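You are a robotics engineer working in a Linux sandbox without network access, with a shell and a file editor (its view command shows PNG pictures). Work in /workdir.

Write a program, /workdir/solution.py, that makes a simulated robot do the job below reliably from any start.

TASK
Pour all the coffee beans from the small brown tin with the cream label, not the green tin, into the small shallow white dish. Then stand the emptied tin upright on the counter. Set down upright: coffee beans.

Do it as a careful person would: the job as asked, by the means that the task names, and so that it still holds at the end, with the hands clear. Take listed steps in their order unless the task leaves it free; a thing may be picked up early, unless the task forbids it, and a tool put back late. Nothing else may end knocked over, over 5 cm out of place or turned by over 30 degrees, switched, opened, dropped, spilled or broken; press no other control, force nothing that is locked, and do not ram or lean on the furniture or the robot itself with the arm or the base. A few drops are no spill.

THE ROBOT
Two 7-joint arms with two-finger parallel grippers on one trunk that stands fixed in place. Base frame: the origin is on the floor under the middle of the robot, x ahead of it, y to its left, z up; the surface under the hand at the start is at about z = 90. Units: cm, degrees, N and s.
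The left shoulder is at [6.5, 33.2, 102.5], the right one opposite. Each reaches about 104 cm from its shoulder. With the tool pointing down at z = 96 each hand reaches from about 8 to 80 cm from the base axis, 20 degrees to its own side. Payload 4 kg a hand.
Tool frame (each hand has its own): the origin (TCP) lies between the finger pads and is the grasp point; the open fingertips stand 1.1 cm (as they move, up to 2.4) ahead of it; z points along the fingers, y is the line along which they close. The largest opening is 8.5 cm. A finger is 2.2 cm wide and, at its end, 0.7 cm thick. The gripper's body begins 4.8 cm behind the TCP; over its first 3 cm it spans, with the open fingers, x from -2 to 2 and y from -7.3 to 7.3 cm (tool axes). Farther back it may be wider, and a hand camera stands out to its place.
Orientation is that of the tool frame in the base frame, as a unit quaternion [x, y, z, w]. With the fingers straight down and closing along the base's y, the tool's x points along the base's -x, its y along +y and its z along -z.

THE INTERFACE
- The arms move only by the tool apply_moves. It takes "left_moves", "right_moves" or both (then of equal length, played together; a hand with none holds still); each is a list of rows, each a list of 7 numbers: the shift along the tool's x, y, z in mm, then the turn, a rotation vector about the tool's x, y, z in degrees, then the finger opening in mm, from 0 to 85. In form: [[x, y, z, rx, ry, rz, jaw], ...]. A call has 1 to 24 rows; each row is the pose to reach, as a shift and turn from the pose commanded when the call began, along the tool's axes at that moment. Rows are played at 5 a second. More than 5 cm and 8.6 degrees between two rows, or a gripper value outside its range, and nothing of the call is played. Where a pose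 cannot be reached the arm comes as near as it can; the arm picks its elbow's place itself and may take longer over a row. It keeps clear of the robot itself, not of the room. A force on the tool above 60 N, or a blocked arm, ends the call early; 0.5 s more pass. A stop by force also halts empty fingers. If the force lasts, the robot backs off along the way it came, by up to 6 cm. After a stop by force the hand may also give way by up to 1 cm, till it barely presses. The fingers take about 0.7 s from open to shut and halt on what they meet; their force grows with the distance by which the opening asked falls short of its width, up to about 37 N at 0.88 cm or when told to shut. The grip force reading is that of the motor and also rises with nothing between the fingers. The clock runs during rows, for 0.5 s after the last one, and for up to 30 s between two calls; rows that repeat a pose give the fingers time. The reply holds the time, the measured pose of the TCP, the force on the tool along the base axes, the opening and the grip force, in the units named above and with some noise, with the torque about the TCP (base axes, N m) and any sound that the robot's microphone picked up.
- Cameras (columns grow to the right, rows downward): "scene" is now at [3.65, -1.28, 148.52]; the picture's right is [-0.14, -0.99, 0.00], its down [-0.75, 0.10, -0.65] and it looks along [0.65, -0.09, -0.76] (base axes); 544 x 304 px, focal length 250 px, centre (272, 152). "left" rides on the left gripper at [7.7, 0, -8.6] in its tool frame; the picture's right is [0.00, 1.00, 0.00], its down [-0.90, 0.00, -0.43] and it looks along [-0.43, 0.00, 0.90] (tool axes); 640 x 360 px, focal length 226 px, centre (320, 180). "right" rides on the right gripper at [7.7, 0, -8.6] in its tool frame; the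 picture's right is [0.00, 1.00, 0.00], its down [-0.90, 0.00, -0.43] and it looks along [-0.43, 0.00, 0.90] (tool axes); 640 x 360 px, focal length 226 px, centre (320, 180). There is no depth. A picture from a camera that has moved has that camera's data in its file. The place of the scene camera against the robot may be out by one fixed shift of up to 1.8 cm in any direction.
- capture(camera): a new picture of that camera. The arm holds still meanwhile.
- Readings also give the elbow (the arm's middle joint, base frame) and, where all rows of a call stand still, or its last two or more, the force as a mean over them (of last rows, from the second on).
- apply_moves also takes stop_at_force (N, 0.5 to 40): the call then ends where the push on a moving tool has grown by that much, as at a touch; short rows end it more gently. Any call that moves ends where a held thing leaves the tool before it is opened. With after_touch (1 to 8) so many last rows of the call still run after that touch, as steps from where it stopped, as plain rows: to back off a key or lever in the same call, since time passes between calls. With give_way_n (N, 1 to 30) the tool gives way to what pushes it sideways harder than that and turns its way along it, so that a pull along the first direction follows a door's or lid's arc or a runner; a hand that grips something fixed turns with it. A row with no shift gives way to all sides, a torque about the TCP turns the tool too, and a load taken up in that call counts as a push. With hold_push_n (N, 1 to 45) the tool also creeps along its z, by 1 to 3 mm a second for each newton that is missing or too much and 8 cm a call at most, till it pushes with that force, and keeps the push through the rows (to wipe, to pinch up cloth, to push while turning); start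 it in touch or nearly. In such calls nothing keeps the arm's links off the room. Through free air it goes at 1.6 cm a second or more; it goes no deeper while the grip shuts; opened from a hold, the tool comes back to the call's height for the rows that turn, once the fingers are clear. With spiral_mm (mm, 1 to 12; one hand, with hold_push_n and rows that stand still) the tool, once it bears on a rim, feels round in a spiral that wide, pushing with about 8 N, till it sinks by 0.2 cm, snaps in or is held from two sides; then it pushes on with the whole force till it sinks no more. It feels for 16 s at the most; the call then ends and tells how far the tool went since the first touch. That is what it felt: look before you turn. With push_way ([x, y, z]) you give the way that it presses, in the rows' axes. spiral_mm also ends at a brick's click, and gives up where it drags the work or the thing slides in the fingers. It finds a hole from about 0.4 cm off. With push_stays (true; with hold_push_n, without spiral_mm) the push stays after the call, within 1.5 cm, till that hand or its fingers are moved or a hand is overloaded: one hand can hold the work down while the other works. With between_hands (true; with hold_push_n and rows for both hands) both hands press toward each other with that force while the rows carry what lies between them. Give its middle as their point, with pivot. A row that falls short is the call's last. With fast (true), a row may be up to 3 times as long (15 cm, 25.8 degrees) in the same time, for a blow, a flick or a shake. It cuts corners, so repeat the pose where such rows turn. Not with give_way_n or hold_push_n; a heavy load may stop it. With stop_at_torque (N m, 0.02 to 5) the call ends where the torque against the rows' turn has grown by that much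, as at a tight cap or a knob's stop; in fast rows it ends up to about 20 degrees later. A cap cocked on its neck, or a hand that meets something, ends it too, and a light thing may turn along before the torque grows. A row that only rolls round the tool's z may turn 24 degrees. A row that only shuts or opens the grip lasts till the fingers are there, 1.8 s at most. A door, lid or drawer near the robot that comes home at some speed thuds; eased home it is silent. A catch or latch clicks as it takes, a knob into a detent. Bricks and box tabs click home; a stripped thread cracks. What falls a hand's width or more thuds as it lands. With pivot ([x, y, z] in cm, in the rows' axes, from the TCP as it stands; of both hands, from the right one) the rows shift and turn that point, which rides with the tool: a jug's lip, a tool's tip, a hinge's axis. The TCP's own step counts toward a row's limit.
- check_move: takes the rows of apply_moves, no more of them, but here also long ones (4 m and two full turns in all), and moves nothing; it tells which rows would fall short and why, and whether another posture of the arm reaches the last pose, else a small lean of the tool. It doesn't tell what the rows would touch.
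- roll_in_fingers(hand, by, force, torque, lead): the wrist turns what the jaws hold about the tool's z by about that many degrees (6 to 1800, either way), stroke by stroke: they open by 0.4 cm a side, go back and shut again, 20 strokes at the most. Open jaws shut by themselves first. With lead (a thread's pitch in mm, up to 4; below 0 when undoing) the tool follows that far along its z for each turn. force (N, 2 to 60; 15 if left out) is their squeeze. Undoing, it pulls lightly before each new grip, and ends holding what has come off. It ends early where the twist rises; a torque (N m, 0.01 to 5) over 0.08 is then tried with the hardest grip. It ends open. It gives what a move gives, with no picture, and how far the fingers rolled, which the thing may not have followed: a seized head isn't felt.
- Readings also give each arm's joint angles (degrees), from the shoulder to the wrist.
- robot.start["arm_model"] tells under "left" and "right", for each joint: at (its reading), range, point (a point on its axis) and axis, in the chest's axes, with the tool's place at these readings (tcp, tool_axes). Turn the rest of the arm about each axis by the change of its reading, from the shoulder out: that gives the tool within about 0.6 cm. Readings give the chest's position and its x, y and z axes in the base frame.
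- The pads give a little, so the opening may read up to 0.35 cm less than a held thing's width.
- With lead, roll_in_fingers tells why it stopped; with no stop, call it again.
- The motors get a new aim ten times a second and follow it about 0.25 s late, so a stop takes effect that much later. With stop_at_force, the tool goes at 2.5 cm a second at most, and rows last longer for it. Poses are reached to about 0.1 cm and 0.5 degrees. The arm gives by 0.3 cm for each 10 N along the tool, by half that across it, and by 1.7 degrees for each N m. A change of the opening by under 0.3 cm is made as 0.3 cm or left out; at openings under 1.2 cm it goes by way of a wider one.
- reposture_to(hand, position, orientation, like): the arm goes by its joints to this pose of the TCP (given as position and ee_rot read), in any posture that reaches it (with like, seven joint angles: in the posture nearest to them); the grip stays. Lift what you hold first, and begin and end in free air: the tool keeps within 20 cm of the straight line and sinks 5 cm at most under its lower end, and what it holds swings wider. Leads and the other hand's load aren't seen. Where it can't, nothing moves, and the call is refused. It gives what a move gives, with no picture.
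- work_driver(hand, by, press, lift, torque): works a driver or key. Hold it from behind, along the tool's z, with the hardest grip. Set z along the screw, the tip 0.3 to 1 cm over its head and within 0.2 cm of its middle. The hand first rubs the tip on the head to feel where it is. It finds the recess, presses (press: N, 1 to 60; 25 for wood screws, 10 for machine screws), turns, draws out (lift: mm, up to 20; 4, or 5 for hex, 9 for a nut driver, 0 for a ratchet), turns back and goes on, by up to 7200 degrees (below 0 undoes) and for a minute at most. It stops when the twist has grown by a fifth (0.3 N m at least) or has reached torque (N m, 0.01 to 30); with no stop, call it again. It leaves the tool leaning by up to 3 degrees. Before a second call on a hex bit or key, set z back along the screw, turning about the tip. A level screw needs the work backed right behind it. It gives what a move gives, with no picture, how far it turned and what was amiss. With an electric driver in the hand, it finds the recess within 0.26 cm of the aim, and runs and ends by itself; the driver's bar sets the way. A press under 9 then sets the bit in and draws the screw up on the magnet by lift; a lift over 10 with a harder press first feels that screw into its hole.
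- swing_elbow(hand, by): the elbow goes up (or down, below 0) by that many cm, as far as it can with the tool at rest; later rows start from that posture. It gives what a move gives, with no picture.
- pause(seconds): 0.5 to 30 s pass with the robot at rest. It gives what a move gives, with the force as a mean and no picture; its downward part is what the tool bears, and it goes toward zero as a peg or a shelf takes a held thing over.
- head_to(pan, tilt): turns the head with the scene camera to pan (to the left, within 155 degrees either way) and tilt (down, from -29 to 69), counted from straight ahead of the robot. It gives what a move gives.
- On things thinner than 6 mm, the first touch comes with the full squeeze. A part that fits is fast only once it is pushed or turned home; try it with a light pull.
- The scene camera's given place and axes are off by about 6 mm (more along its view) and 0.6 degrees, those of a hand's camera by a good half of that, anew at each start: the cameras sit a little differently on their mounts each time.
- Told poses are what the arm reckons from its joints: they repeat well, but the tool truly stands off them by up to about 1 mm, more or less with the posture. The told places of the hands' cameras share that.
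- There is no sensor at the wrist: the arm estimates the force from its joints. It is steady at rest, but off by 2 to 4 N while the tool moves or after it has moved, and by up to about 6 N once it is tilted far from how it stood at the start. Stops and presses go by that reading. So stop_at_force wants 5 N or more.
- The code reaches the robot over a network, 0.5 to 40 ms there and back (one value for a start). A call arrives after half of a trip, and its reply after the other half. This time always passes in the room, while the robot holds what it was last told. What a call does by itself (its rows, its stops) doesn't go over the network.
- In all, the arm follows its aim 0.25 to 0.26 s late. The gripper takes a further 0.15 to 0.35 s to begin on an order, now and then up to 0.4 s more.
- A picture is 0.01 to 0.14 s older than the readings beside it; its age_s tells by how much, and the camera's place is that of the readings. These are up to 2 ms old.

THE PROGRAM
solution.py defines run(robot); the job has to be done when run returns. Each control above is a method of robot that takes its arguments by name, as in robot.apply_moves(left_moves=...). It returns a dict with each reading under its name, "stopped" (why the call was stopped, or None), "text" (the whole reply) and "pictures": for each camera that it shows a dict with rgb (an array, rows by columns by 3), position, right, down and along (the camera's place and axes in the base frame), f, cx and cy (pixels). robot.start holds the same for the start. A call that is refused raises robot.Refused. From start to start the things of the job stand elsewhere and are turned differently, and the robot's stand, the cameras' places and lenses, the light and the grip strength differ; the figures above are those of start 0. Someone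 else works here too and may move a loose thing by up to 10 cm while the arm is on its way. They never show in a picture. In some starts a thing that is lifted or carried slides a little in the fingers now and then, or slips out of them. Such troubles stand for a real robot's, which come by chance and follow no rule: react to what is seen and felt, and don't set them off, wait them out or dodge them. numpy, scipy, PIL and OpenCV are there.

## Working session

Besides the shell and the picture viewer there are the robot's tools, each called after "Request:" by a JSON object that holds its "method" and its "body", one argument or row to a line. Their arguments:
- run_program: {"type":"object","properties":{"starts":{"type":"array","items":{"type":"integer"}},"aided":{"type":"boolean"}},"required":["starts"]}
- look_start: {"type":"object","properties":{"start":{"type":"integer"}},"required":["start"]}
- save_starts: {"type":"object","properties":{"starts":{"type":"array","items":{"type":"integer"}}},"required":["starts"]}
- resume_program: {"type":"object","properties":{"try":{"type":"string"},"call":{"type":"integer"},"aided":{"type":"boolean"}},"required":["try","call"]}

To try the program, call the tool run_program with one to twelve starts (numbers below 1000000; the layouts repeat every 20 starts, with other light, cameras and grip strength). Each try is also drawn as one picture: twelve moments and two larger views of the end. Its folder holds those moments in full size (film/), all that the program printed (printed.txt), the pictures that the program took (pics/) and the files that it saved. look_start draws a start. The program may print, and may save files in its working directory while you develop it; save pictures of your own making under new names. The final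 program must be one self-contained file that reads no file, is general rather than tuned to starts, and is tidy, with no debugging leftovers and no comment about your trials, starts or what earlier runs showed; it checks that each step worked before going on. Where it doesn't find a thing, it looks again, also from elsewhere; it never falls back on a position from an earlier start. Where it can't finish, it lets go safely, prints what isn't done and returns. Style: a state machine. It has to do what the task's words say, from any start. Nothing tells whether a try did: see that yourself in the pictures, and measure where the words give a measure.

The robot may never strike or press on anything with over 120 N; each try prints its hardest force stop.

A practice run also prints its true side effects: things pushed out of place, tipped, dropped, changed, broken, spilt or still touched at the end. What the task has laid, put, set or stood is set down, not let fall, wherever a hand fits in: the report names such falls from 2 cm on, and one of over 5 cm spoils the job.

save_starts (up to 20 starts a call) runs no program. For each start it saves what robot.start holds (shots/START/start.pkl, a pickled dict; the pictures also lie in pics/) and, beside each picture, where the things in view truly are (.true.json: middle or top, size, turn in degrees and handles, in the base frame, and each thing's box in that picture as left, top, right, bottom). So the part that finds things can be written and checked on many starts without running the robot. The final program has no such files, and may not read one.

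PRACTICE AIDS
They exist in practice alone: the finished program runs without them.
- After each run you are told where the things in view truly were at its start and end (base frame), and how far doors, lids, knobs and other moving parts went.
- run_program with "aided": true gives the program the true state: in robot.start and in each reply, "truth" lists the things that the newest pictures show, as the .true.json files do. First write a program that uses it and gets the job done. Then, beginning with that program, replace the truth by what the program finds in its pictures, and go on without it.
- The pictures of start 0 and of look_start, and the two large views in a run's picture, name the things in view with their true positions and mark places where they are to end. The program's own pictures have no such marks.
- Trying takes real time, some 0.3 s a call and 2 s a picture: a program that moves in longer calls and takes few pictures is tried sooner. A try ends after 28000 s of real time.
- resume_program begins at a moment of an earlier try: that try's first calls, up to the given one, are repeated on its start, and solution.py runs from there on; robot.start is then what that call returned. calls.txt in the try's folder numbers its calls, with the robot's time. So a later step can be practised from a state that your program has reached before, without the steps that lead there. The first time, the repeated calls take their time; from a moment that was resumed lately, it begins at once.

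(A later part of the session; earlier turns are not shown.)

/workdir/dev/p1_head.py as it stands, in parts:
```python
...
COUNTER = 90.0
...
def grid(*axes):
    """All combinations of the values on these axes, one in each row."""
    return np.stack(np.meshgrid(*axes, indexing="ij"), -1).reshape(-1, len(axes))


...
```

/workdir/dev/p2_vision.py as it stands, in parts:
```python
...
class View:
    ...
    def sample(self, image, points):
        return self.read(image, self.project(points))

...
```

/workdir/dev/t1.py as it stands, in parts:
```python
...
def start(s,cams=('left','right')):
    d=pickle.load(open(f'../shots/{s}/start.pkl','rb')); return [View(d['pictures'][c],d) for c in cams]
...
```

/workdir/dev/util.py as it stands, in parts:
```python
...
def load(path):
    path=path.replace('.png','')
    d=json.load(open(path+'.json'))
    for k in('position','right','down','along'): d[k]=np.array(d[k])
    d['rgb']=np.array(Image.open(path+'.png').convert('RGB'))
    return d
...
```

```bash
cd /workdir/dev; cat base.py; echo ------; cat util.py; echo ------; cat t1.py; echo -----; cat t2.py; echo -----; cat t3.py; echo -----; cat t4.py; echo ----; cat mont.py; echo ----; cat kin.py
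```

```text
import numpy as np, cv2, time
from scipy.spatial.transform import Rotation as Rot
from PIL import Image

def frame(heading, dip, cam_up=True):
    h,d=np.radians(heading),np.radians(dip)
    z=np.array([np.cos(h)*np.cos(d),np.sin(h)*np.cos(d),-np.sin(d)])
    x=np.array([np.cos(h)*np.sin(d),np.sin(h)*np.sin(d),np.cos(d)])
    if not cam_up: x=-x
    return np.column_stack([x,np.cross(z,x),z])

class Arm:
    def __init__(s,robot,side):
        s.robot,s.side=robot,side; s.jaw=85.
        s.sync(robot.start)
    def sync(s,r):
        s.r=r
        s.p=np.array(r[s.side+'_position'],float); s.R=Rot.from_quat(r[s.side+'_ee_rot']).as_matrix()
    def rows(s,poses,p0=None,R0=None):
        p0=s.p if p0 is None else p0; R0=s.R if R0 is None else R0
        return [[*(R0.T@(p-p0)*10).tolist(),*Rot.from_matrix(R0.T@R).as_rotvec(degrees=True).tolist(),s.jaw] for p,R in poses]
    def line(s,p,R,step=3.,turn=7.):
        p=np.array(p,float)
        rv=Rot.from_matrix(s.R.T@R).as_rotvec()
        n=int(max(1,np.ceil(np.linalg.norm(p-s.p)/step),np.ceil(np.degrees(np.linalg.norm(rv))/turn)))
        return [(s.p+(p-s.p)*k/n,s.R@Rot.from_rotvec(rv*k/n).as_matrix()) for k in range(1,n+1)]
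    def play(s,poses,**kw):
        for i in range(0,len(poses),24):
            ch=poses[i:i+24]
            r=s.robot.apply_moves(**{s.side+'_moves':s.rows(ch)},**kw)
            s.r=r
            if r['stopped']:
                print('STOP',r['stopped']); s.sync(r); return r
            s.p,s.R=ch[-1]
        return r
    def go(s,p,R,step=3.,turn=7.,**kw): return s.play(s.line(p,R,step,turn),**kw)
def truth(r,name):
    for t in r['truth'] if isinstance(r['truth'],list) else r['truth']['things']:
        if t['name']==name: return t
UP=np.array([0,0,1.])
def rot(axis,deg): return Rot.from_rotvec(np.asarray(axis,float)*deg,degrees=True).as_matrix()
def short(r,side='left'):
    print(r['time_s'],r[side+'_position'],r[side+'_contact_force'],r[side+'_width'],r[side+'_grip_force'],r[side+'_joint angles'],r['stopped'],[l for l in r['text'].split('\n') if not l.startswith(('left','right','chest','head','time'))])
L1,L2,L3=42.07,31.43,30.95
def ikq(side,P,R):
    P=np.atleast_2d(P); R=R.reshape(-1,3,3); sg=1 if side=='left' else -1
    S=np.array([6,33*sg,102.5])
    W=P-L3*R[:,:,2]; d=W-S; D=np.linalg.norm(d,axis=1)
    yaw=np.arctan2(d[:,1],d[:,0]); el=np.arctan2(d[:,2],np.hypot(d[:,0],d[:,1]))
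    j4=np.arccos(np.clip((D*D-L1*L1-L2*L2)/(2*L1*L2),-1,1))
    j2=np.pi/2-el-np.arctan2(L2*np.sin(j4),L1+L2*np.cos(j4))
    F=Rot.from_euler('ZY',np.c_[yaw,j2+j4]).as_matrix()
    M=np.transpose(F,(0,2,1))@R@np.diag([-1,-1,1.])
    j6=np.arccos(M[:,2,2]); j5=np.unwrap(np.arctan2(M[:,1,2],M[:,0,2])); j7=np.unwrap(np.arctan2(M[:,2,1],-M[:,2,0]))
    return np.degrees(np.c_[-sg*yaw,j2,0*j2,j4,sg*j5,j6,sg*j7])
def repost(A,p,R):
    like=ikq(A.side,np.array(p,float),R)[0].round(1).tolist(); print('like',like)
    r=A.robot.reposture_to(hand=A.side,position=list(map(float,p)),orientation=Rot.from_matrix(R).as_quat().tolist(),like=like); short(r,A.side); A.sync(r)
------
import json,numpy as np,cv2
from PIL import Image
def load(path):
    path=path.replace('.png','')
    d=json.load(open(path+'.json'))
    for k in('position','right','down','along'): d[k]=np.array(d[k])
    d['rgb']=np.array(Image.open(path+'.png').convert('RGB'))
    return d
def proj(p,X):
    d=np.asarray(X)-p['position']; z=d@p['along']
    return np.stack([p['cx']+p['f']*(d@p['right'])/z,p['cy']+p['f']*(d@p['down'])/z],-1),z
def toolpose(p):
    Rc=np.column_stack([p['right'],p['down'],p['along']])
    s,c=0.4312,0.9022
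    M=np.column_stack([[0,1,0],[-c,0,-s],[-s,0,c]])
    R=Rc@M.T
    return p['position']-R@np.array([7.66,0,-8.65]),R
------
import glob,json,sys,pickle,time
from util import *
exec(open('p1_head.py').read()+open('p2_vision.py').read())
def survey(s):
    rs=json.load(open(f'../runs/007_start{s}/survey.json')); vs=[]
    for r,c in zip(rs,('left','right')):
        rd={}
        for n,g in SIDES.items():
            rd.update({n+'_position':[40,24*g,121],n+'_ee_rot':Rotation.from_matrix(tool_frame(-10*g,55)).as_quat(),n+'_width':8.5,n+'_elbow':[-7,37*g,142]})
        vs.append(View(load(sorted(glob.glob(f'../runs/007_start{s}/pics/*_{c}.png'))[-1]),rd))
    return vs
def start(s,cams=('left','right')):
    d=pickle.load(open(f'../shots/{s}/start.pkl','rb')); return [View(d['pictures'][c],d) for c in cams]
if __name__=='__main__':
    rows=[]
    for s in map(int,sys.argv[1:]):
        vs=survey(s); room=Room(); ims=[]
        for v in vs+start(s):
            room.add(v)
        for v in vs+start(s)[1:]:
            im=v.rgb.copy(); im[v.bare()]=im[v.bare()]*0.6+[0,0,90]; im[v.open==0]+=[50,0,0]; ims.append(cv2.resize(im.clip(0,255).astype('uint8'),(480,270)))
        H=cv2.applyColorMap((np.sqrt(room.height/36)*255).astype('uint8'),cv2.COLORMAP_JET)[::-1,::-1,::-1]
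        ims.append(cv2.resize(H,(574,270),interpolation=cv2.INTER_NEAREST)); rows.append(np.hstack(ims))
    Image.fromarray(np.vstack(rows)).save('../pics/a.png')
-----
from t1 import *
def tr(s,n):
    for t in json.load(open(f'../shots/{s}/pics/000_scene.true.json'))['things']:
        if t['name']==n: return np.array(t['centre'][:2])
if __name__=='__main__':
    np.set_printoptions(precision=2,suppress=True,linewidth=200)
    S={}
    for s in range(12):
        for v in survey(s):
            t=tr(s,'coffee bean cup'); d=tr(s,'butter dish'); o=tr(s,'orange half'); g=tr(s,'ground coffee tin')
            def wall(c,h):
                r=ring(3.0+h/14,h); return (above(c,0)+r)[(r[:,:2]@(v.position[:2]-c))>0.6*3.2*np.linalg.norm(v.position[:2]-c)]
            sets={'mouth':above(t,7)+ring(1.8),'rim':above(t,7)+ring(3.25),'wall':wall(t,3.5),'wall6':wall(t,6.2),'dish':above(d,2.3)+ring(3),'dishin':above(d,2.3)+ring(5.3),'dishout':above(d,2.3)+ring(7),'tinout':above(t,0)+ring(5)}
            if o is not None: sets['orange']=above(o,2)+ring(2.6)
            if g is not None: sets['gmouth']=above(g,8)+ring(1.8); sets['grim']=above(g,8)+ring(3.2); sets['gwall']=wall(g,4)
            for k,P in sets.items():
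                ok=v.sample(v.open,P)>.99
                S.setdefault(k,[]).append(v.sample(v.colour,P)[ok])
    for k,a in S.items():
        a=np.vstack(a); print(k.ljust(8),*[np.percentile(a[:,i],[3,20,50,80,97]) for i in range(3)])
-----
from t2 import *
np.set_printoptions(precision=2,suppress=True,linewidth=200)
for s in range(20):
    vs=(survey(s) if s<12 else [])+start(s,('left','right','scene'))
    for n,f in(('coffee bean cup',find_tin),('butter dish',find_dish)):
        t=tr(s,n); o=[]
        for v in vs:
            xy,sc=f(v); e=np.linalg.norm(xy-t); o.append(f'{sc:.2f}/{e:4.1f}'+('!' if e>2.5 else ' '))
        print(s,n[:6],*o)
-----
from t1 import *
np.set_printoptions(precision=2,suppress=True,linewidth=200)
def handview(f):
    p=load(f); pos,R=toolpose(p); rd={}
    for n in SIDES: rd.update({n+'_position':pos,n+'_ee_rot':Rotation.from_matrix(R).as_quat(),n+'_width':6.7,n+'_elbow':pos+[0,0,200]})
    return View(p,rd),(pos,R)
def draw(v,pose,g,crop=(slice(120,360),slice(200,440))):
    im=(255*(v.rgb/255)**0.6).astype('uint8'); S=2; im=cv2.resize(im,None,fx=S,fy=S,interpolation=cv2.INTER_CUBIC)
    for r,d,c in((TIN_RADIUS-TIN_ROLL,0,(0,255,0)),(TIN_FOOT-.3,6.5,(0,255,255))):
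        for q in v.project(held_rings(pose,g[None],r,d))[0]: cv2.circle(im,tuple((q*S).astype(int)),1,c,-1)
    return im[crop[0].start*S:crop[0].stop*S,crop[1].start*S:crop[1].stop*S]
if __name__=='__main__':
    fs=[f'../runs/003_start0/pics/{k:03d}_left.png' for k in(11,13,16,18,25,44)]+[f'../runs/004_start0/pics/{k:03d}_left.png' for k in(16,23,30,34,37,45)]
    e=np.radians(25); g0=np.array([2.3*np.cos(e),0,-2.3*np.sin(e),25]); print(g0); ims=[]
    for f in fs:
        v,pose=handview(f); t=time.time(); g,sc=find_grip(v,pose,g0); print(f[-30:],g,round(sc,2),round(time.time()-t,2)); ims.append(draw(v,pose,g))
    Image.fromarray(np.vstack([np.hstack(ims[i:i+4]) for i in(0,4,8)])).save('../pics/a.png')
----
import sys
from PIL import Image
def mont(files,out,cols=2,scale=1.0,crop=None):
    ims=[Image.open(f).convert('RGB') for f in files]
    if crop: ims=[i.crop(crop) for i in ims]
    ims=[i.resize((int(i.width*scale),int(i.height*scale)),Image.LANCZOS) for i in ims]
    w=max(i.width for i in ims);h=max(i.height for i in ims)
    W=Image.new('RGB',(w*cols,h*((len(ims)+cols-1)//cols)))
    for k,i in enumerate(ims): W.paste(i,((k%cols)*w,(k//cols)*h))
    W.save(out)
if __name__=='__main__':
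    mont(sys.argv[4:],sys.argv[1],int(sys.argv[2]),float(sys.argv[3]))
----
import numpy as np, pickle
from scipy.spatial.transform import Rotation as Rot
from base import frame
UP=np.array([0,0,1.])
def rot(axis,deg): return Rot.from_rotvec(np.asarray(axis,float)*deg,degrees=True).as_matrix()
class Model:
    def __init__(s,start,side):
        m=start['arm_model'][side]; c=np.array(start['chest position'])
        s.at=np.array(m['at']); s.pt=np.array(m['point'])+c; s.ax=np.array(m['axis']); s.ax/=np.linalg.norm(s.ax,axis=1)[:,None]
        s.tcp=np.array(m['tcp'])+c; s.R=np.array(m['tool_axes']).T; s.range=np.array(m['range'])
    def fk(s,q):
        R=np.eye(3);t=np.zeros(3);pts=[];axs=[]
        for i in range(7):
            pts.append(R@s.pt[i]+t);axs.append(R@s.ax[i])
            Ri=rot(s.ax[i],q[i]-s.at[i]); t=t+R@(s.pt[i]-Ri@s.pt[i]); R=R@Ri
        return R@s.tcp+t,R@s.R,np.array(pts),np.array(axs)
if __name__=='__main__':
    np.set_printoptions(precision=3,suppress=True)
    d=pickle.load(open('../shots/0/start.pkl','rb'))
    for side in('left','right'):
        M=Model(d,side)
        for a in M.fk(np.zeros(7)): print(a)
    print(Model(d,'left').fk([-7.0, -1.6, -4.2, 124.8, -81.5, 40.7, 107.6])[:2], frame(-45,30))
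```

View /workdir/start0/pics/000_scene.png

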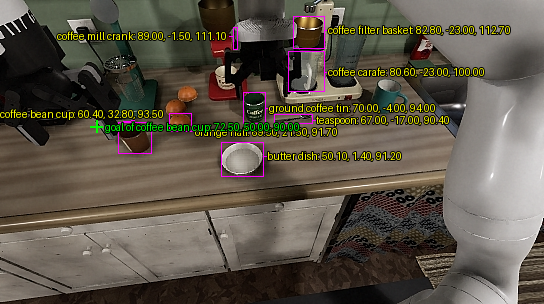

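```bash
cd /workdir/dev; cat > p2b_room.py <<'EOF'


class Room:
    """A map of how high things stand on the counter: each view carves away what lies before bare counter."""

    CELL, CORNER, SHAPE = 0.5, np.array([25.0, -85.0]), (160, 340)
    LEVELS = np.array([0, 1, 2, 3, 4, 5, 6.5, 8, 10, 13, 17, 22, 36])

    def __init__(self):
        self.cells = self.CORNER + self.CELL * grid(*map(np.arange, self.SHAPE)).reshape(*self.SHAPE, 2)
        self.height = np.full(self.SHAPE, self.LEVELS[-1])

    def add(self, view):
        bare = view.bare()
        for height in self.LEVELS[:-1]:
            points = np.dstack([self.cells, np.full(self.SHAPE, COUNTER + height)])
            self.height[(view.sample(bare, points) > 0.5) & (self.height > height)] = height
EOF
sed -i "s/open('p2_vision.py').read())/open('p2_vision.py').read()+open('p2b_room.py').read())/" t1.py; time python3 t3.py; python3 t1.py 0 1 2 3 4; ls ../runs/004_start0/pics | head -80 | tr '\n' ' '; python3 -c "
import json
for s in range(20):
    d=json.load(open(f'../shots/{s}/pics/000_scene.true.json'))['things']
    if s==0:
        for t in d: print({k:t[k] for k in t if k!='box'})
"
```

```text
0 coffee 1.00/ 0.2  0.97/ 0.7  0.99/ 0.6  1.00/ 0.4  0.96/ 1.9 
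0 butter 1.00/ 0.4  1.00/ 0.3  1.00/ 0.0  0.99/ 0.2  1.00/ 1.0 
1 coffee 1.00/ 0.4  1.00/ 0.8  1.00/ 0.3  0.99/ 0.4  1.00/ 1.6 
1 butter 0.95/ 0.5  1.00/ 0.2  0.99/ 0.5  1.00/ 0.3  0.97/ 1.1 
2 coffee 0.97/ 0.7  0.99/ 0.3  0.94/ 0.4  0.40/ 1.2  0.97/ 1.8 
2 butter 1.00/ 0.7  0.99/ 0.5  1.00/ 0.4  1.00/ 0.5  1.00/ 1.5 
3 coffee 0.99/ 0.1  0.95/ 0.7  0.98/ 0.4  0.94/ 1.3  0.99/ 1.1 
3 butter 1.00/ 0.7  1.00/ 0.3  0.96/ 0.6  1.00/ 0.2  1.00/ 1.3 
4 coffee 0.91/ 0.3  0.97/ 2.1  0.70/48.3! 0.98/ 0.4  1.00/ 1.7 
4 butter 0.99/ 0.8  1.00/ 0.5  0.95/ 1.2  0.92/ 0.6  0.91/ 1.0 
5 coffee 1.00/ 0.4  1.00/ 0.6  0.99/ 0.5  0.99/ 0.9  1.00/ 1.0 
5 butter 1.00/ 1.1  1.00/ 0.6  0.94/ 0.2  1.00/ 0.7  0.93/ 1.2 
6 coffee 0.99/ 0.4  1.00/ 0.2  1.00/ 0.2  1.00/ 0.6  1.00/ 0.8 
6 butter 0.99/ 0.8  1.00/ 0.3  0.93/ 0.4  1.00/ 0.5  0.93/ 0.3 
7 coffee 1.00/ 0.3  0.98/ 0.3  0.40/35.7! 0.98/ 1.6  1.00/ 1.6 
7 butter 1.00/ 0.2  1.00/ 0.4  0.86/ 0.6  1.00/ 0.4  1.00/ 1.6 
8 coffee 0.95/ 0.2  0.95/ 1.2  0.87/ 1.7  0.36/45.8! 0.84/ 1.5 
8 butter 0.99/ 1.0  1.00/ 0.4  0.49/88.2! 1.00/ 0.3  0.88/ 1.0 
9 coffee 0.91/ 0.3  1.00/ 0.4  0.44/68.3! 0.94/ 1.4  0.96/ 0.9 
9 butter 0.91/ 0.6  1.00/ 0.9  0.98/ 0.5  1.00/ 0.4  1.00/ 1.0 
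10 coffee 0.81/ 0.7  1.00/ 0.6  0.65/69.1! 0.11/63.6! 0.79/ 1.7 
10 butter 1.00/ 0.4  0.95/ 0.2  0.66/ 1.1  0.49/37.0! 0.95/ 0.8 
11 coffee 0.98/ 0.6  1.00/ 1.1  0.97/ 0.6  1.00/ 0.4  0.94/ 0.5 
11 butter 0.97/ 0.1  0.97/ 0.4  1.00/ 0.4  0.93/ 0.4  0.88/ 1.6 
12 coffee 0.96/ 0.7  0.97/ 0.4  0.98/ 3.1!
12 butter 0.88/ 0.1  1.00/ 0.4  0.97/ 2.6!
13 coffee 0.26/65.8! 0.34/ 0.8  1.00/ 1.8 
13 butter 1.00/ 0.2  0.97/ 0.7  1.00/ 1.5 
14 coffee 0.86/ 0.6  0.11/14.0! 0.81/ 1.8 
14 butter 0.95/ 0.7  1.00/ 0.5  0.91/ 1.8 
15 coffee 0.01/36.3! 0.99/ 0.7  0.92/ 1.7 
15 butter 1.00/ 0.8  1.00/ 0.3  1.00/ 0.5 
16 coffee 1.00/ 0.5  1.00/ 1.6  1.00/ 0.5 
16 butter 0.98/ 0.2  0.91/ 0.4  0.93/ 1.1 
17 coffee 0.55/69.7! 0.85/ 0.3  0.60/ 4.1!
17 butter 1.00/ 0.6  1.00/ 0.6  1.00/ 1.0 
18 coffee 1.00/ 0.4  0.56/40.1! 0.96/ 2.0 
18 butter 1.00/ 0.6  1.00/ 0.7  0.98/ 2.3 
19 coffee 0.56/ 1.8  0.60/45.9! 0.91/ 2.0 
19 butter 1.00/ 0.6  0.97/ 0.4  0.87/ 1.0 
000_left.json 000_left.png 000_right.json 000_right.png 000_scene.json 000_scene.png 016_left.json 016_left.png 017_right.json 017_right.png 020_left.json 020_left.png 021_right.json 021_right.png 023_left.json 023_left.png 024_right.json 024_right.png 027_left.json 027_left.png 028_right.json 028_right.png 030_left.json 030_left.png 031_right.json 031_right.png 034_left.json 034_left.png 035_right.json 035_right.png 037_left.json 037_left.png 038_right.json 038_right.png 041_left.json 041_left.png 042_right.json 042_right.png 043_scene.json 043_scene.png 045_left.json 045_left.png 046_right.json 046_right.png 054_left.json 054_left.png 056_scene.json 056_scene.png {'name': 'coffee bean cup', 'centre': [60.4, 32.8, 93.5], 'size': [7.0, 6.8, 7.0], 'yaw': 156.0, 'tilt': 0, 'foot_top_z': [90.0, 97.0]}
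{'name': 'butter dish', 'centre': [50.1, 1.4, 91.2], 'size': [12.0, 11.7, 2.3], 'yaw': 177.0, 'tilt': 0, 'foot_top_z': [90.0, 92.3]}
{'name': 'main counter', 'top': [72.5, 50.0, 90.0], 'size': [70.0, 176.0], 'yaw': 180.0}
{'name': 'ground coffee tin', 'centre': [70.0, -4.0, 94.0], 'size': [7.2, 7.0, 8.0], 'yaw': -90.0, 'tilt': 0, 'foot_top_z': [90.0, 98.0]}
{'name': 'teaspoon', 'centre': [67.0, -17.0, 90.4], 'size': [2.8, 13.5, 0.8], 'yaw': -176.0, 'tilt': 0, 'foot_top_z': [89.9, 90.9]}
{'name': 'coffee filter basket', 'centre': [82.8, -23.0, 112.7], 'size': [9.6, 9.4, 6.5], 'yaw': -90.0, 'tilt': 0, 'foot_top_z': [109.4, 115.9]}
{'name': 'coffee mill crank', 'centre': [89.0, -1.5, 111.1], 'handles': [[89.0, -2.8, 112.8]], 'moves': 'turns', 'axis': [0.0, 1.0, 0.0], 'pivot': [89.0, 1.4, 107.0], 'now': 0.0, 'shut_open': [0.0, 360.0]}
{'name': 'orange half', 'centre': [69.5, 21.5, 91.7], 'size': [7.2, 7.2, 3.5], 'yaw': 180.0, 'tilt': 0, 'foot_top_z': [90.0, 93.5]}
{'name': 'coffee carafe', 'centre': [80.6, -23.0, 100.0], 'size': [15.5, 10.9, 12.5], 'yaw': 180.0, 'tilt': 0, 'foot_top_z': [93.7, 106.2], 'handles': [[73.6, -23.0, 100.8]]}
real	0m29.337s
user	0m31.738s
sys	0m2.732s
```

View /workdir/pics/a.png

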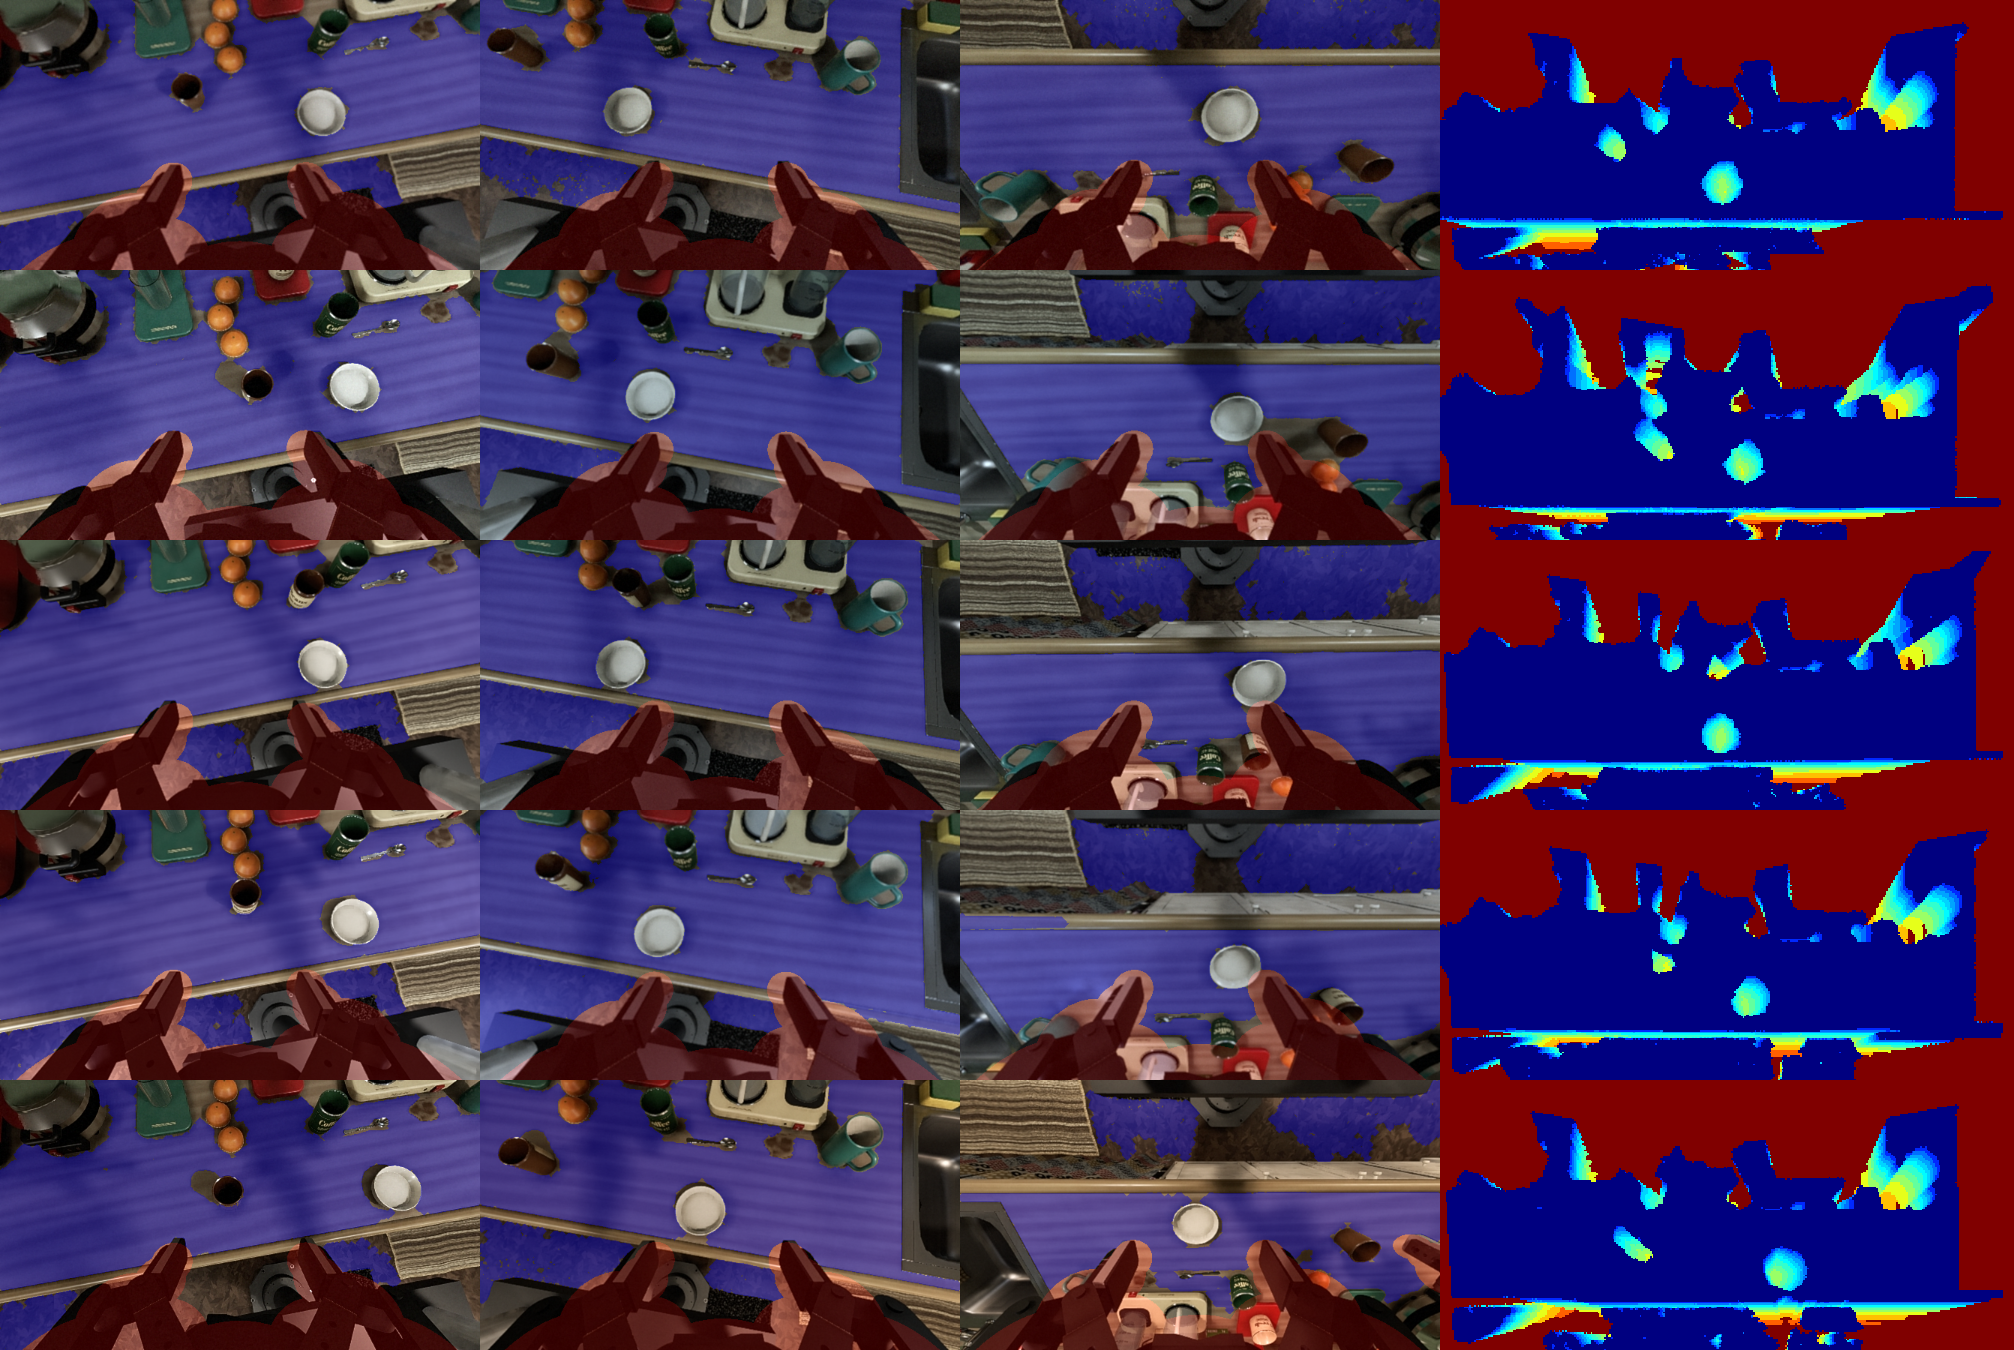

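```bash
cd /workdir/dev; python3 -c "
import json,pickle
import numpy as np
for s in range(20):
    d=json.load(open(f'../shots/{s}/pics/000_scene.true.json'))['things']
    o={t['name']:t for t in d}
    st=pickle.load(open(f'../shots/{s}/start.pkl','rb'))
    c=o.get('main counter')
    print(s,'edge',c['top'][0]-35,'yaw',c['yaw'],*[(n[:8],o[n]['centre'][:2]) for n in('coffee bean cup','butter dish','ground coffee tin','orange half','teaspoon') if n in o], np.round(st['left_position']).tolist(),np.round(st['right_position']).tolist())
"
```

```text
0 edge 37.5 yaw 180.0 ('coffee b', [60.4, 32.8]) ('butter d', [50.1, 1.4]) ('ground c', [70.0, -4.0]) ('orange h', [69.5, 21.5]) ('teaspoon', [67.0, -17.0]) [30.0, 22.0, 124.0] [46.0, -5.0, 117.0]
1 edge 32.5 yaw 180.0 ('coffee b', [50.8, 18.5]) ('butter d', [47.3, -5.5]) ('ground c', [65.0, -4.0]) ('orange h', [64.5, 21.5]) ('teaspoon', [62.0, -17.0]) [34.0, 17.0, 123.0] [35.0, -14.0, 117.0]
2 edge 37.5 yaw 180.0 ('coffee b', [65.6, 2.5]) ('butter d', [46.7, 1.8]) ('ground c', [70.0, -9.0]) ('orange h', [69.5, 16.5]) ('teaspoon', [67.0, -22.0]) [35.0, 13.0, 117.0] [36.0, -11.0, 117.0]
3 edge 37.5 yaw -180.0 ('coffee b', [58.7, 19.3]) ('butter d', [48.7, -7.2]) ('ground c', [70.0, -9.0]) ('orange h', [69.5, 16.5]) ('teaspoon', [67.0, -22.0]) [40.0, 23.0, 117.0] [34.0, -15.0, 117.0]
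4 edge 37.5 yaw 180.0 ('coffee b', [53.0, 24.6]) ('butter d', [47.9, -18.0]) ('ground c', [70.0, -4.0]) ('orange h', [69.5, 21.5]) [36.0, 10.0, 117.0] [34.0, -17.0, 123.0]
5 edge 37.5 yaw 180.0 ('coffee b', [55.1, 14.1]) ('butter d', [46.8, -24.0]) ('ground c', [70.0, -9.0]) ('orange h', [69.5, 16.5]) [37.0, 8.0, 117.0] [31.0, -21.0, 120.0]
6 edge 32.5 yaw 180.0 ('coffee b', [40.6, 8.8]) ('butter d', [49.8, -22.6]) ('ground c', [65.0, -9.0]) ('orange h', [64.5, 16.5]) [37.0, 9.0, 117.0] [29.0, -24.0, 123.0]
7 edge 37.5 yaw 180.0 ('coffee b', [58.8, 27.5]) ('butter d', [51.3, -5.4]) ('ground c', [70.0, -4.0]) ('teaspoon', [67.0, -17.0]) [29.0, 59.0, 119.0] [35.0, -14.0, 117.0]
8 edge 37.5 yaw -180.0 ('coffee b', [71.8, 1.0]) ('butter d', [47.2, -18.0]) ('ground c', [70.0, -9.0]) ('teaspoon', [67.0, -22.0]) [47.0, 58.0, 117.0] [39.0, -25.0, 117.0]
9 edge 37.5 yaw 180.0 ('coffee b', [65.2, -3.6]) ('butter d', [44.9, 1.0]) ('ground c', [70.0, -14.0]) ('orange h', [69.5, 11.5]) ('teaspoon', [67.0, -27.0]) [36.0, 11.0, 117.0] [35.0, -14.0, 117.0]
10 edge 42.5 yaw 180.0 ('coffee b', [73.7, 1.4]) ('butter d', [58.5, 5.8]) ('orange h', [74.5, 16.5]) [39.0, 25.0, 117.0] [35.0, -13.0, 117.0]
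11 edge 37.5 yaw 180.0 ('coffee b', [67.6, 9.8]) ('butter d', [51.1, 23.3]) ('ground c', [70.0, -4.0]) ('orange h', [69.5, 21.5]) ('teaspoon', [67.0, -17.0]) [29.0, 24.0, 123.0] [46.0, 1.0, 117.0]
12 edge 37.5 yaw 180.0 ('coffee b', [58.4, 23.1]) ('butter d', [52.5, -1.4]) ('ground c', [70.0, -4.0]) ('teaspoon', [67.0, -17.0]) [32.0, 20.0, 122.0] [36.0, -12.0, 117.0]
13 edge 32.5 yaw 180.0 ('coffee b', [63.1, 11.9]) ('butter d', [41.8, 18.8]) ('ground c', [65.0, -4.0]) ('teaspoon', [62.0, -17.0]) [32.0, 33.0, 124.0] [37.0, -5.0, 123.0]
14 edge 37.5 yaw 180.0 ('coffee b', [70.0, 0.7]) ('butter d', [45.1, -24.6]) ('ground c', [70.0, -9.0]) ('orange h', [77.6, 18.8]) ('teaspoon', [67.0, -22.0]) [46.0, 3.0, 117.0] [34.0, -31.0, 121.0]
15 edge 37.5 yaw -180.0 ('coffee b', [64.9, 33.4]) ('butter d', [53.4, 8.2]) ('ground c', [70.0, -4.0]) ('teaspoon', [67.0, -17.0]) [23.0, 63.0, 117.0] [37.0, -5.0, 120.0]
16 edge 37.5 yaw -180.0 ('coffee b', [53.3, 14.3]) ('butter d', [48.1, -17.8]) ('ground c', [70.0, -9.0]) ('orange h', [69.5, 16.5]) ('teaspoon', [67.0, -22.0]) [36.0, 10.0, 117.0] [34.0, -17.0, 117.0]
17 edge 32.5 yaw 180.0 ('coffee b', [69.3, 0.9]) ('butter d', [44.4, 15.1]) ('ground c', [65.0, -9.0]) ('orange h', [64.5, 16.5]) ('teaspoon', [62.0, -22.0]) [30.0, 22.0, 124.0] [37.0, -7.0, 117.0]
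18 edge 42.5 yaw 180.0 ('coffee b', [71.6, 23.2]) ('butter d', [52.2, 4.3]) [36.0, 29.0, 117.0] [36.0, -10.0, 121.0]
19 edge 37.5 yaw -180.0 ('coffee b', [73.0, 2.6]) ('butter d', [54.6, -5.0]) ('ground c', [70.0, -9.0]) ('orange h', [69.5, 16.5]) ('teaspoon', [67.0, -22.0]) [36.0, 12.0, 117.0] [40.0, -22.0, 117.0]
```

```bash
cd /workdir/dev; cat search.py; python3 -c "
import json,pickle
import numpy as np
for s in range(20):
    st=pickle.load(open(f'../shots/{s}/start.pkl','rb'))
    d=json.load(open(f'../shots/{s}/pics/000_scene.true.json'))['things']
    o={t['name']:t for t in d}
    if s==0: print(st['arm_model']['left']['range'],st['arm_model']['right']['range'],list(st.keys()))
    print(s,st['chest position'],o['main counter']['top'][2],o['coffee bean cup']['size'],o['butter dish']['size'],st['left_joint angles'],st['right_joint angles'])
"; cat ../solution.py | tail -30
```

```text
import numpy as np
from kin import *
L1,L2,L3=42.07,31.43,30.95
def ik(side,P,R):
    """vectorised elbow-up; returns reach, j4, j5,j6,j7 (left-arm sign convention), wrist"""
    S=np.array([6,33*(1 if side=='left' else -1),102.5])
    W=P-L3*R[:,:,2]; d=W-S; D=np.linalg.norm(d,axis=1)
    yaw=np.arctan2(d[:,1],d[:,0]); el=np.arctan2(d[:,2],np.hypot(d[:,0],d[:,1]))
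    j4=np.arccos(np.clip((D*D-L1*L1-L2*L2)/(2*L1*L2),-1,1))
    j2=np.pi/2-el-np.arctan2(L2*np.sin(j4),L1+L2*np.cos(j4))
    F=Rot.from_euler('ZY',np.c_[yaw,j2+j4]).as_matrix()
    M=np.transpose(F,(0,2,1))@R@np.diag([-1,-1,1.])
    j6=np.arccos(M[:,2,2]); j5=np.unwrap(np.arctan2(M[:,1,2],M[:,0,2])); j7=np.unwrap(np.arctan2(M[:,2,1],-M[:,2,0]))
    return D,*map(np.degrees,(j4,j5,j6,j7)),W
def pour(dish,psi,phi,e,up,ths):
    u=np.array([np.cos(np.radians(psi)),np.sin(np.radians(psi)),0]); v=np.cross(UP,u)
    R0=frame(psi+phi,e,up); lip=np.array([*dish,93.])-1.5*u
    off=-3.5*u-2.5*UP
    T=Rot.from_rotvec(np.outer(ths,v),degrees=True).as_matrix()
    return lip+T@off,T@R0
if __name__=='__main__':
  ths=np.arange(0,136,9.)
  for e in (20,30):
   for dish in [(42,19),(51,23),(58,6),(45,1),(52,-5),(47,-18),(45,-25),(60,-30),(60,30)]:
    for side in('left','right'):
      out=[]
      for phi in (-60,-45,-30,0,30,45,60):
        ok=[]
        for psi in range(-180,180,10):
            P,R=pour(dish,psi,phi,e,True,ths)
            D,j4,j5,j6,j7,W=ik(side,P,R)
            if D.max()<70 and j4.max()<138 and j6.max()<110 and j6.min()>15 and abs(j5).max()<168 and abs(j7).max()<168 and W[:,0].max()<66: ok.append(psi)
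        out.append(f"{phi}:"+(f"[{min(ok)},{max(ok)}]#{len(ok)}" if ok else '-'))
      print(e,dish,side[0],' '.join(out))
[[-175.0, 175.0], [-126.0, 126.0], [-175.0, 175.0], [2.0, 145.0], [-175.0, 175.0], [-117.0, 117.0], [-175.0, 175.0]] [[-175.0, 175.0], [-126.0, 126.0], [-175.0, 175.0], [2.0, 145.0], [-175.0, 175.0], [-117.0, 117.0], [-175.0, 175.0]] ['stopped', 'text', 'time_s', 'left_position', 'left_ee_rot', 'left_contact_force', 'left_moment', 'left_width', 'left_grip_force', 'left_joint angles', 'left_elbow', 'right_position', 'right_ee_rot', 'right_contact_force', 'right_moment', 'right_width', 'right_grip_force', 'right_joint angles', 'right_elbow', 'chest position', 'chest axes', 'head pan, tilt', 'pictures', 'arm_model']
0 [-0.01, -0.01, 102.49] 90.0 [7.0, 6.8, 7.0] [12.0, 11.7, 2.3] [64.4, -6.8, 34.2, 75.9, 4.0, 109.5, 151.0] [31.9, 25.9, -6.5, 49.8, 2.9, 104.5, 143.0]
1 [0.0, 0.01, 102.48] 90.0 [7.0, 6.8, 7.0] [12.0, 11.7, 2.3] [30.1, 2.8, -0.2, 70.5, 0.1, 106.6, 149.8] [32.0, 4.5, -1.1, 78.5, 0.1, 97.0, 146.9]
2 [0.01, 0.0, 102.48] 90.0 [7.0, 6.8, 7.0] [12.0, 11.7, 2.3] [28.9, 6.5, -6.6, 76.3, 0.8, 97.2, 144.6] [34.8, 7.9, -1.2, 74.7, 0.2, 97.5, 144.0]
3 [0.01, 0.01, 102.48] 90.0 [7.0, 6.8, 7.0] [12.0, 11.7, 2.3] [-6.5, 7.3, -27.4, 76.3, 3.3, 97.2, 159.7] [29.1, 3.1, -2.8, 80.0, 0.1, 96.8, 148.1]
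4 [0.0, 0.01, 102.48] 90.0 [7.0, 6.8, 7.0] [12.0, 11.7, 2.3] [32.1, 10.3, -6.9, 72.0, 1.2, 98.0, 141.3] [28.6, 2.3, -1.3, 71.1, 0.0, 106.5, 150.1]
5 [0.01, 0.01, 102.48] 90.0 [7.0, 6.8, 7.0] [12.0, 11.7, 2.3] [41.0, 12.2, 2.2, 69.3, -0.5, 98.5, 141.1] [87.9, -9.3, 51.3, 82.8, 7.4, 102.9, 144.7]
6 [0.01, -0.0, 102.48] 90.0 [7.0, 6.8, 7.0] [12.0, 11.7, 2.3] [35.4, 11.1, -3.8, 70.8, 0.7, 98.1, 141.0] [79.6, -12.2, 42.6, 80.6, 8.6, 108.2, 144.8]
7 [0.01, -0.0, 102.48] 90.0 [7.0, 6.8, 7.0] [12.0, 11.7, 2.3] [-26.8, 5.3, 26.0, 74.0, -2.5, 101.0, -127.7] [30.4, 4.6, -2.8, 78.6, 0.1, 97.0, 146.6]
8 [-0.0, 0.01, 102.48] 90.0 [7.0, 6.8, 7.0] [12.0, 11.7, 2.3] [-14.6, 24.8, 32.4, 53.8, -13.4, 104.5, -138.9] [-46.1, 17.8, -84.0, 77.8, 17.9, 99.7, 145.6]
9 [-0.02, -0.0, 102.46] 90.0 [7.0, 6.8, 7.0] [12.0, 11.7, 2.3] [35.7, 7.7, 0.1, 74.9, 0.0, 97.4, 144.4] [32.6, 4.0, 0.1, 79.0, 0.0, 96.9, 147.4]
10 [0.01, 0.0, 102.46] 90.0 [7.0, 6.8, 7.0] [12.0, 11.7, 2.3] [-0.2, 4.3, -15.9, 78.9, 1.1, 97.0, 164.4] [35.7, 5.3, 2.1, 77.5, -0.3, 97.1, 146.5]
11 [-0.01, -0.01, 102.48] 90.0 [7.0, 6.8, 7.0] [12.0, 11.7, 2.3] [81.8, -12.9, 43.4, 79.8, 9.3, 109.4, 144.0] [39.7, 32.7, -1.2, 38.1, 0.7, 109.1, 139.5]
12 [0.01, 0.01, 102.48] 90.0 [7.0, 6.8, 7.0] [12.0, 11.7, 2.3] [66.3, -3.2, 36.7, 77.6, 2.0, 104.9, 150.9] [34.0, 6.7, -0.9, 76.1, 0.1, 97.3, 145.1]
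13 [-0.02, -0.0, 102.48] 90.0 [7.0, 6.8, 7.0] [12.0, 11.7, 2.3] [71.9, -12.5, 53.1, 76.3, 10.7, 111.0, 164.5] [40.1, 18.3, -3.3, 49.5, 1.1, 112.2, 137.2]
14 [0.01, -0.0, 102.47] 90.0 [7.0, 6.8, 7.0] [12.0, 11.7, 2.3] [36.0, 28.1, -2.2, 45.9, 1.1, 105.9, 142.4] [108.7, -28.3, 59.3, 81.6, 25.9, 111.5, 137.2]
15 [-0.01, 0.02, 102.48] 90.0 [7.0, 6.8, 7.0] [12.0, 11.7, 2.3] [-49.9, 4.4, 11.7, 78.7, -0.9, 97.1, -118.7] [39.1, 16.4, -4.3, 57.9, 1.3, 105.7, 137.2]
16 [-0.01, 0.0, 102.48] 90.0 [7.0, 6.8, 7.0] [12.0, 11.7, 2.3] [33.8, 9.3, -3.8, 73.0, 0.6, 97.8, 142.5] [18.0, 1.7, -12.8, 81.5, 0.4, 96.8, 149.3]
17 [0.01, -0.0, 102.5] 90.0 [7.0, 6.8, 7.0] [12.0, 11.7, 2.3] [60.7, -6.4, 31.3, 76.4, 3.5, 109.0, 151.6] [40.4, 12.5, 1.1, 68.9, -0.2, 98.6, 140.6]
18 [0.0, 0.0, 102.47] 90.0 [7.0, 6.8, 7.0] [12.0, 11.7, 2.3] [-70.0, 14.7, -97.8, 83.1, 14.7, 98.7, 154.1] [33.4, 11.1, -5.5, 63.9, 1.1, 105.0, 141.5]
19 [-0.0, 0.01, 102.49] 90.0 [7.0, 6.8, 7.0] [12.0, 11.7, 2.3] [35.1, 7.5, -0.4, 75.1, 0.1, 97.4, 144.5] [-28.8, 14.5, -63.2, 74.4, 13.1, 98.6, 148.6]
        if t['name']==name: return t
UP=np.array([0,0,1.])
def rot(axis,deg): return Rot.from_rotvec(np.asarray(axis,float)*deg,degrees=True).as_matrix()
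def short(r,side='left'):
    print(r['time_s'],r[side+'_position'],r[side+'_contact_force'],r[side+'_width'],r[side+'_grip_force'],r[side+'_joint angles'],r['stopped'],[l for l in r['text'].split('\n') if not l.startswith(('left','right','chest','head','time'))])
L1,L2,L3=42.07,31.43,30.95
def ikq(side,P,R):
    P=np.atleast_2d(P); R=R.reshape(-1,3,3); sg=1 if side=='left' else -1
    S=np.array([6,33*sg,102.5])
    W=P-L3*R[:,:,2]; d=W-S; D=np.linalg.norm(d,axis=1)
    yaw=np.arctan2(d[:,1],d[:,0]); el=np.arctan2(d[:,2],np.hypot(d[:,0],d[:,1]))
    j4=np.arccos(np.clip((D*D-L1*L1-L2*L2)/(2*L1*L2),-1,1))
    j2=np.pi/2-el-np.arctan2(L2*np.sin(j4),L1+L2*np.cos(j4))
    F=Rot.from_euler('ZY',np.c_[yaw,j2+j4]).as_matrix()
    M=np.transpose(F,(0,2,1))@R@np.diag([-1,-1,1.])
    j6=np.arccos(M[:,2,2]); j5=np.unwrap(np.arctan2(M[:,1,2],M[:,0,2])); j7=np.unwrap(np.arctan2(M[:,2,1],-M[:,2,0]))
    return np.degrees(np.c_[-sg*yaw,j2,0*j2,j4,sg*j5,j6,sg*j7])
def repost(A,p,R):
    like=ikq(A.side,np.array(p,float),R)[0].round(1).tolist(); print('like',like)
    r=A.robot.reposture_to(hand=A.side,position=list(map(float,p)),orientation=Rot.from_matrix(R).as_quat().tolist(),like=like); short(r,A.side); A.sync(r)
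import json
def run(robot):
    L=Arm(robot,'left'); R=Arm(robot,'right')
    for A in sorted((L,R),key=lambda a:abs(a.p[1])):
        s=1 if A is L else -1
        repost(A,[40,24*s,121],frame(-10*s,55))
    out=[]
    for c in('left','right'):
        r=robot.capture(camera=c); out.append({k:v for k,v in r.items() if k not in('pictures','text')})
    json.dump(out,open('survey.json','w'))
```

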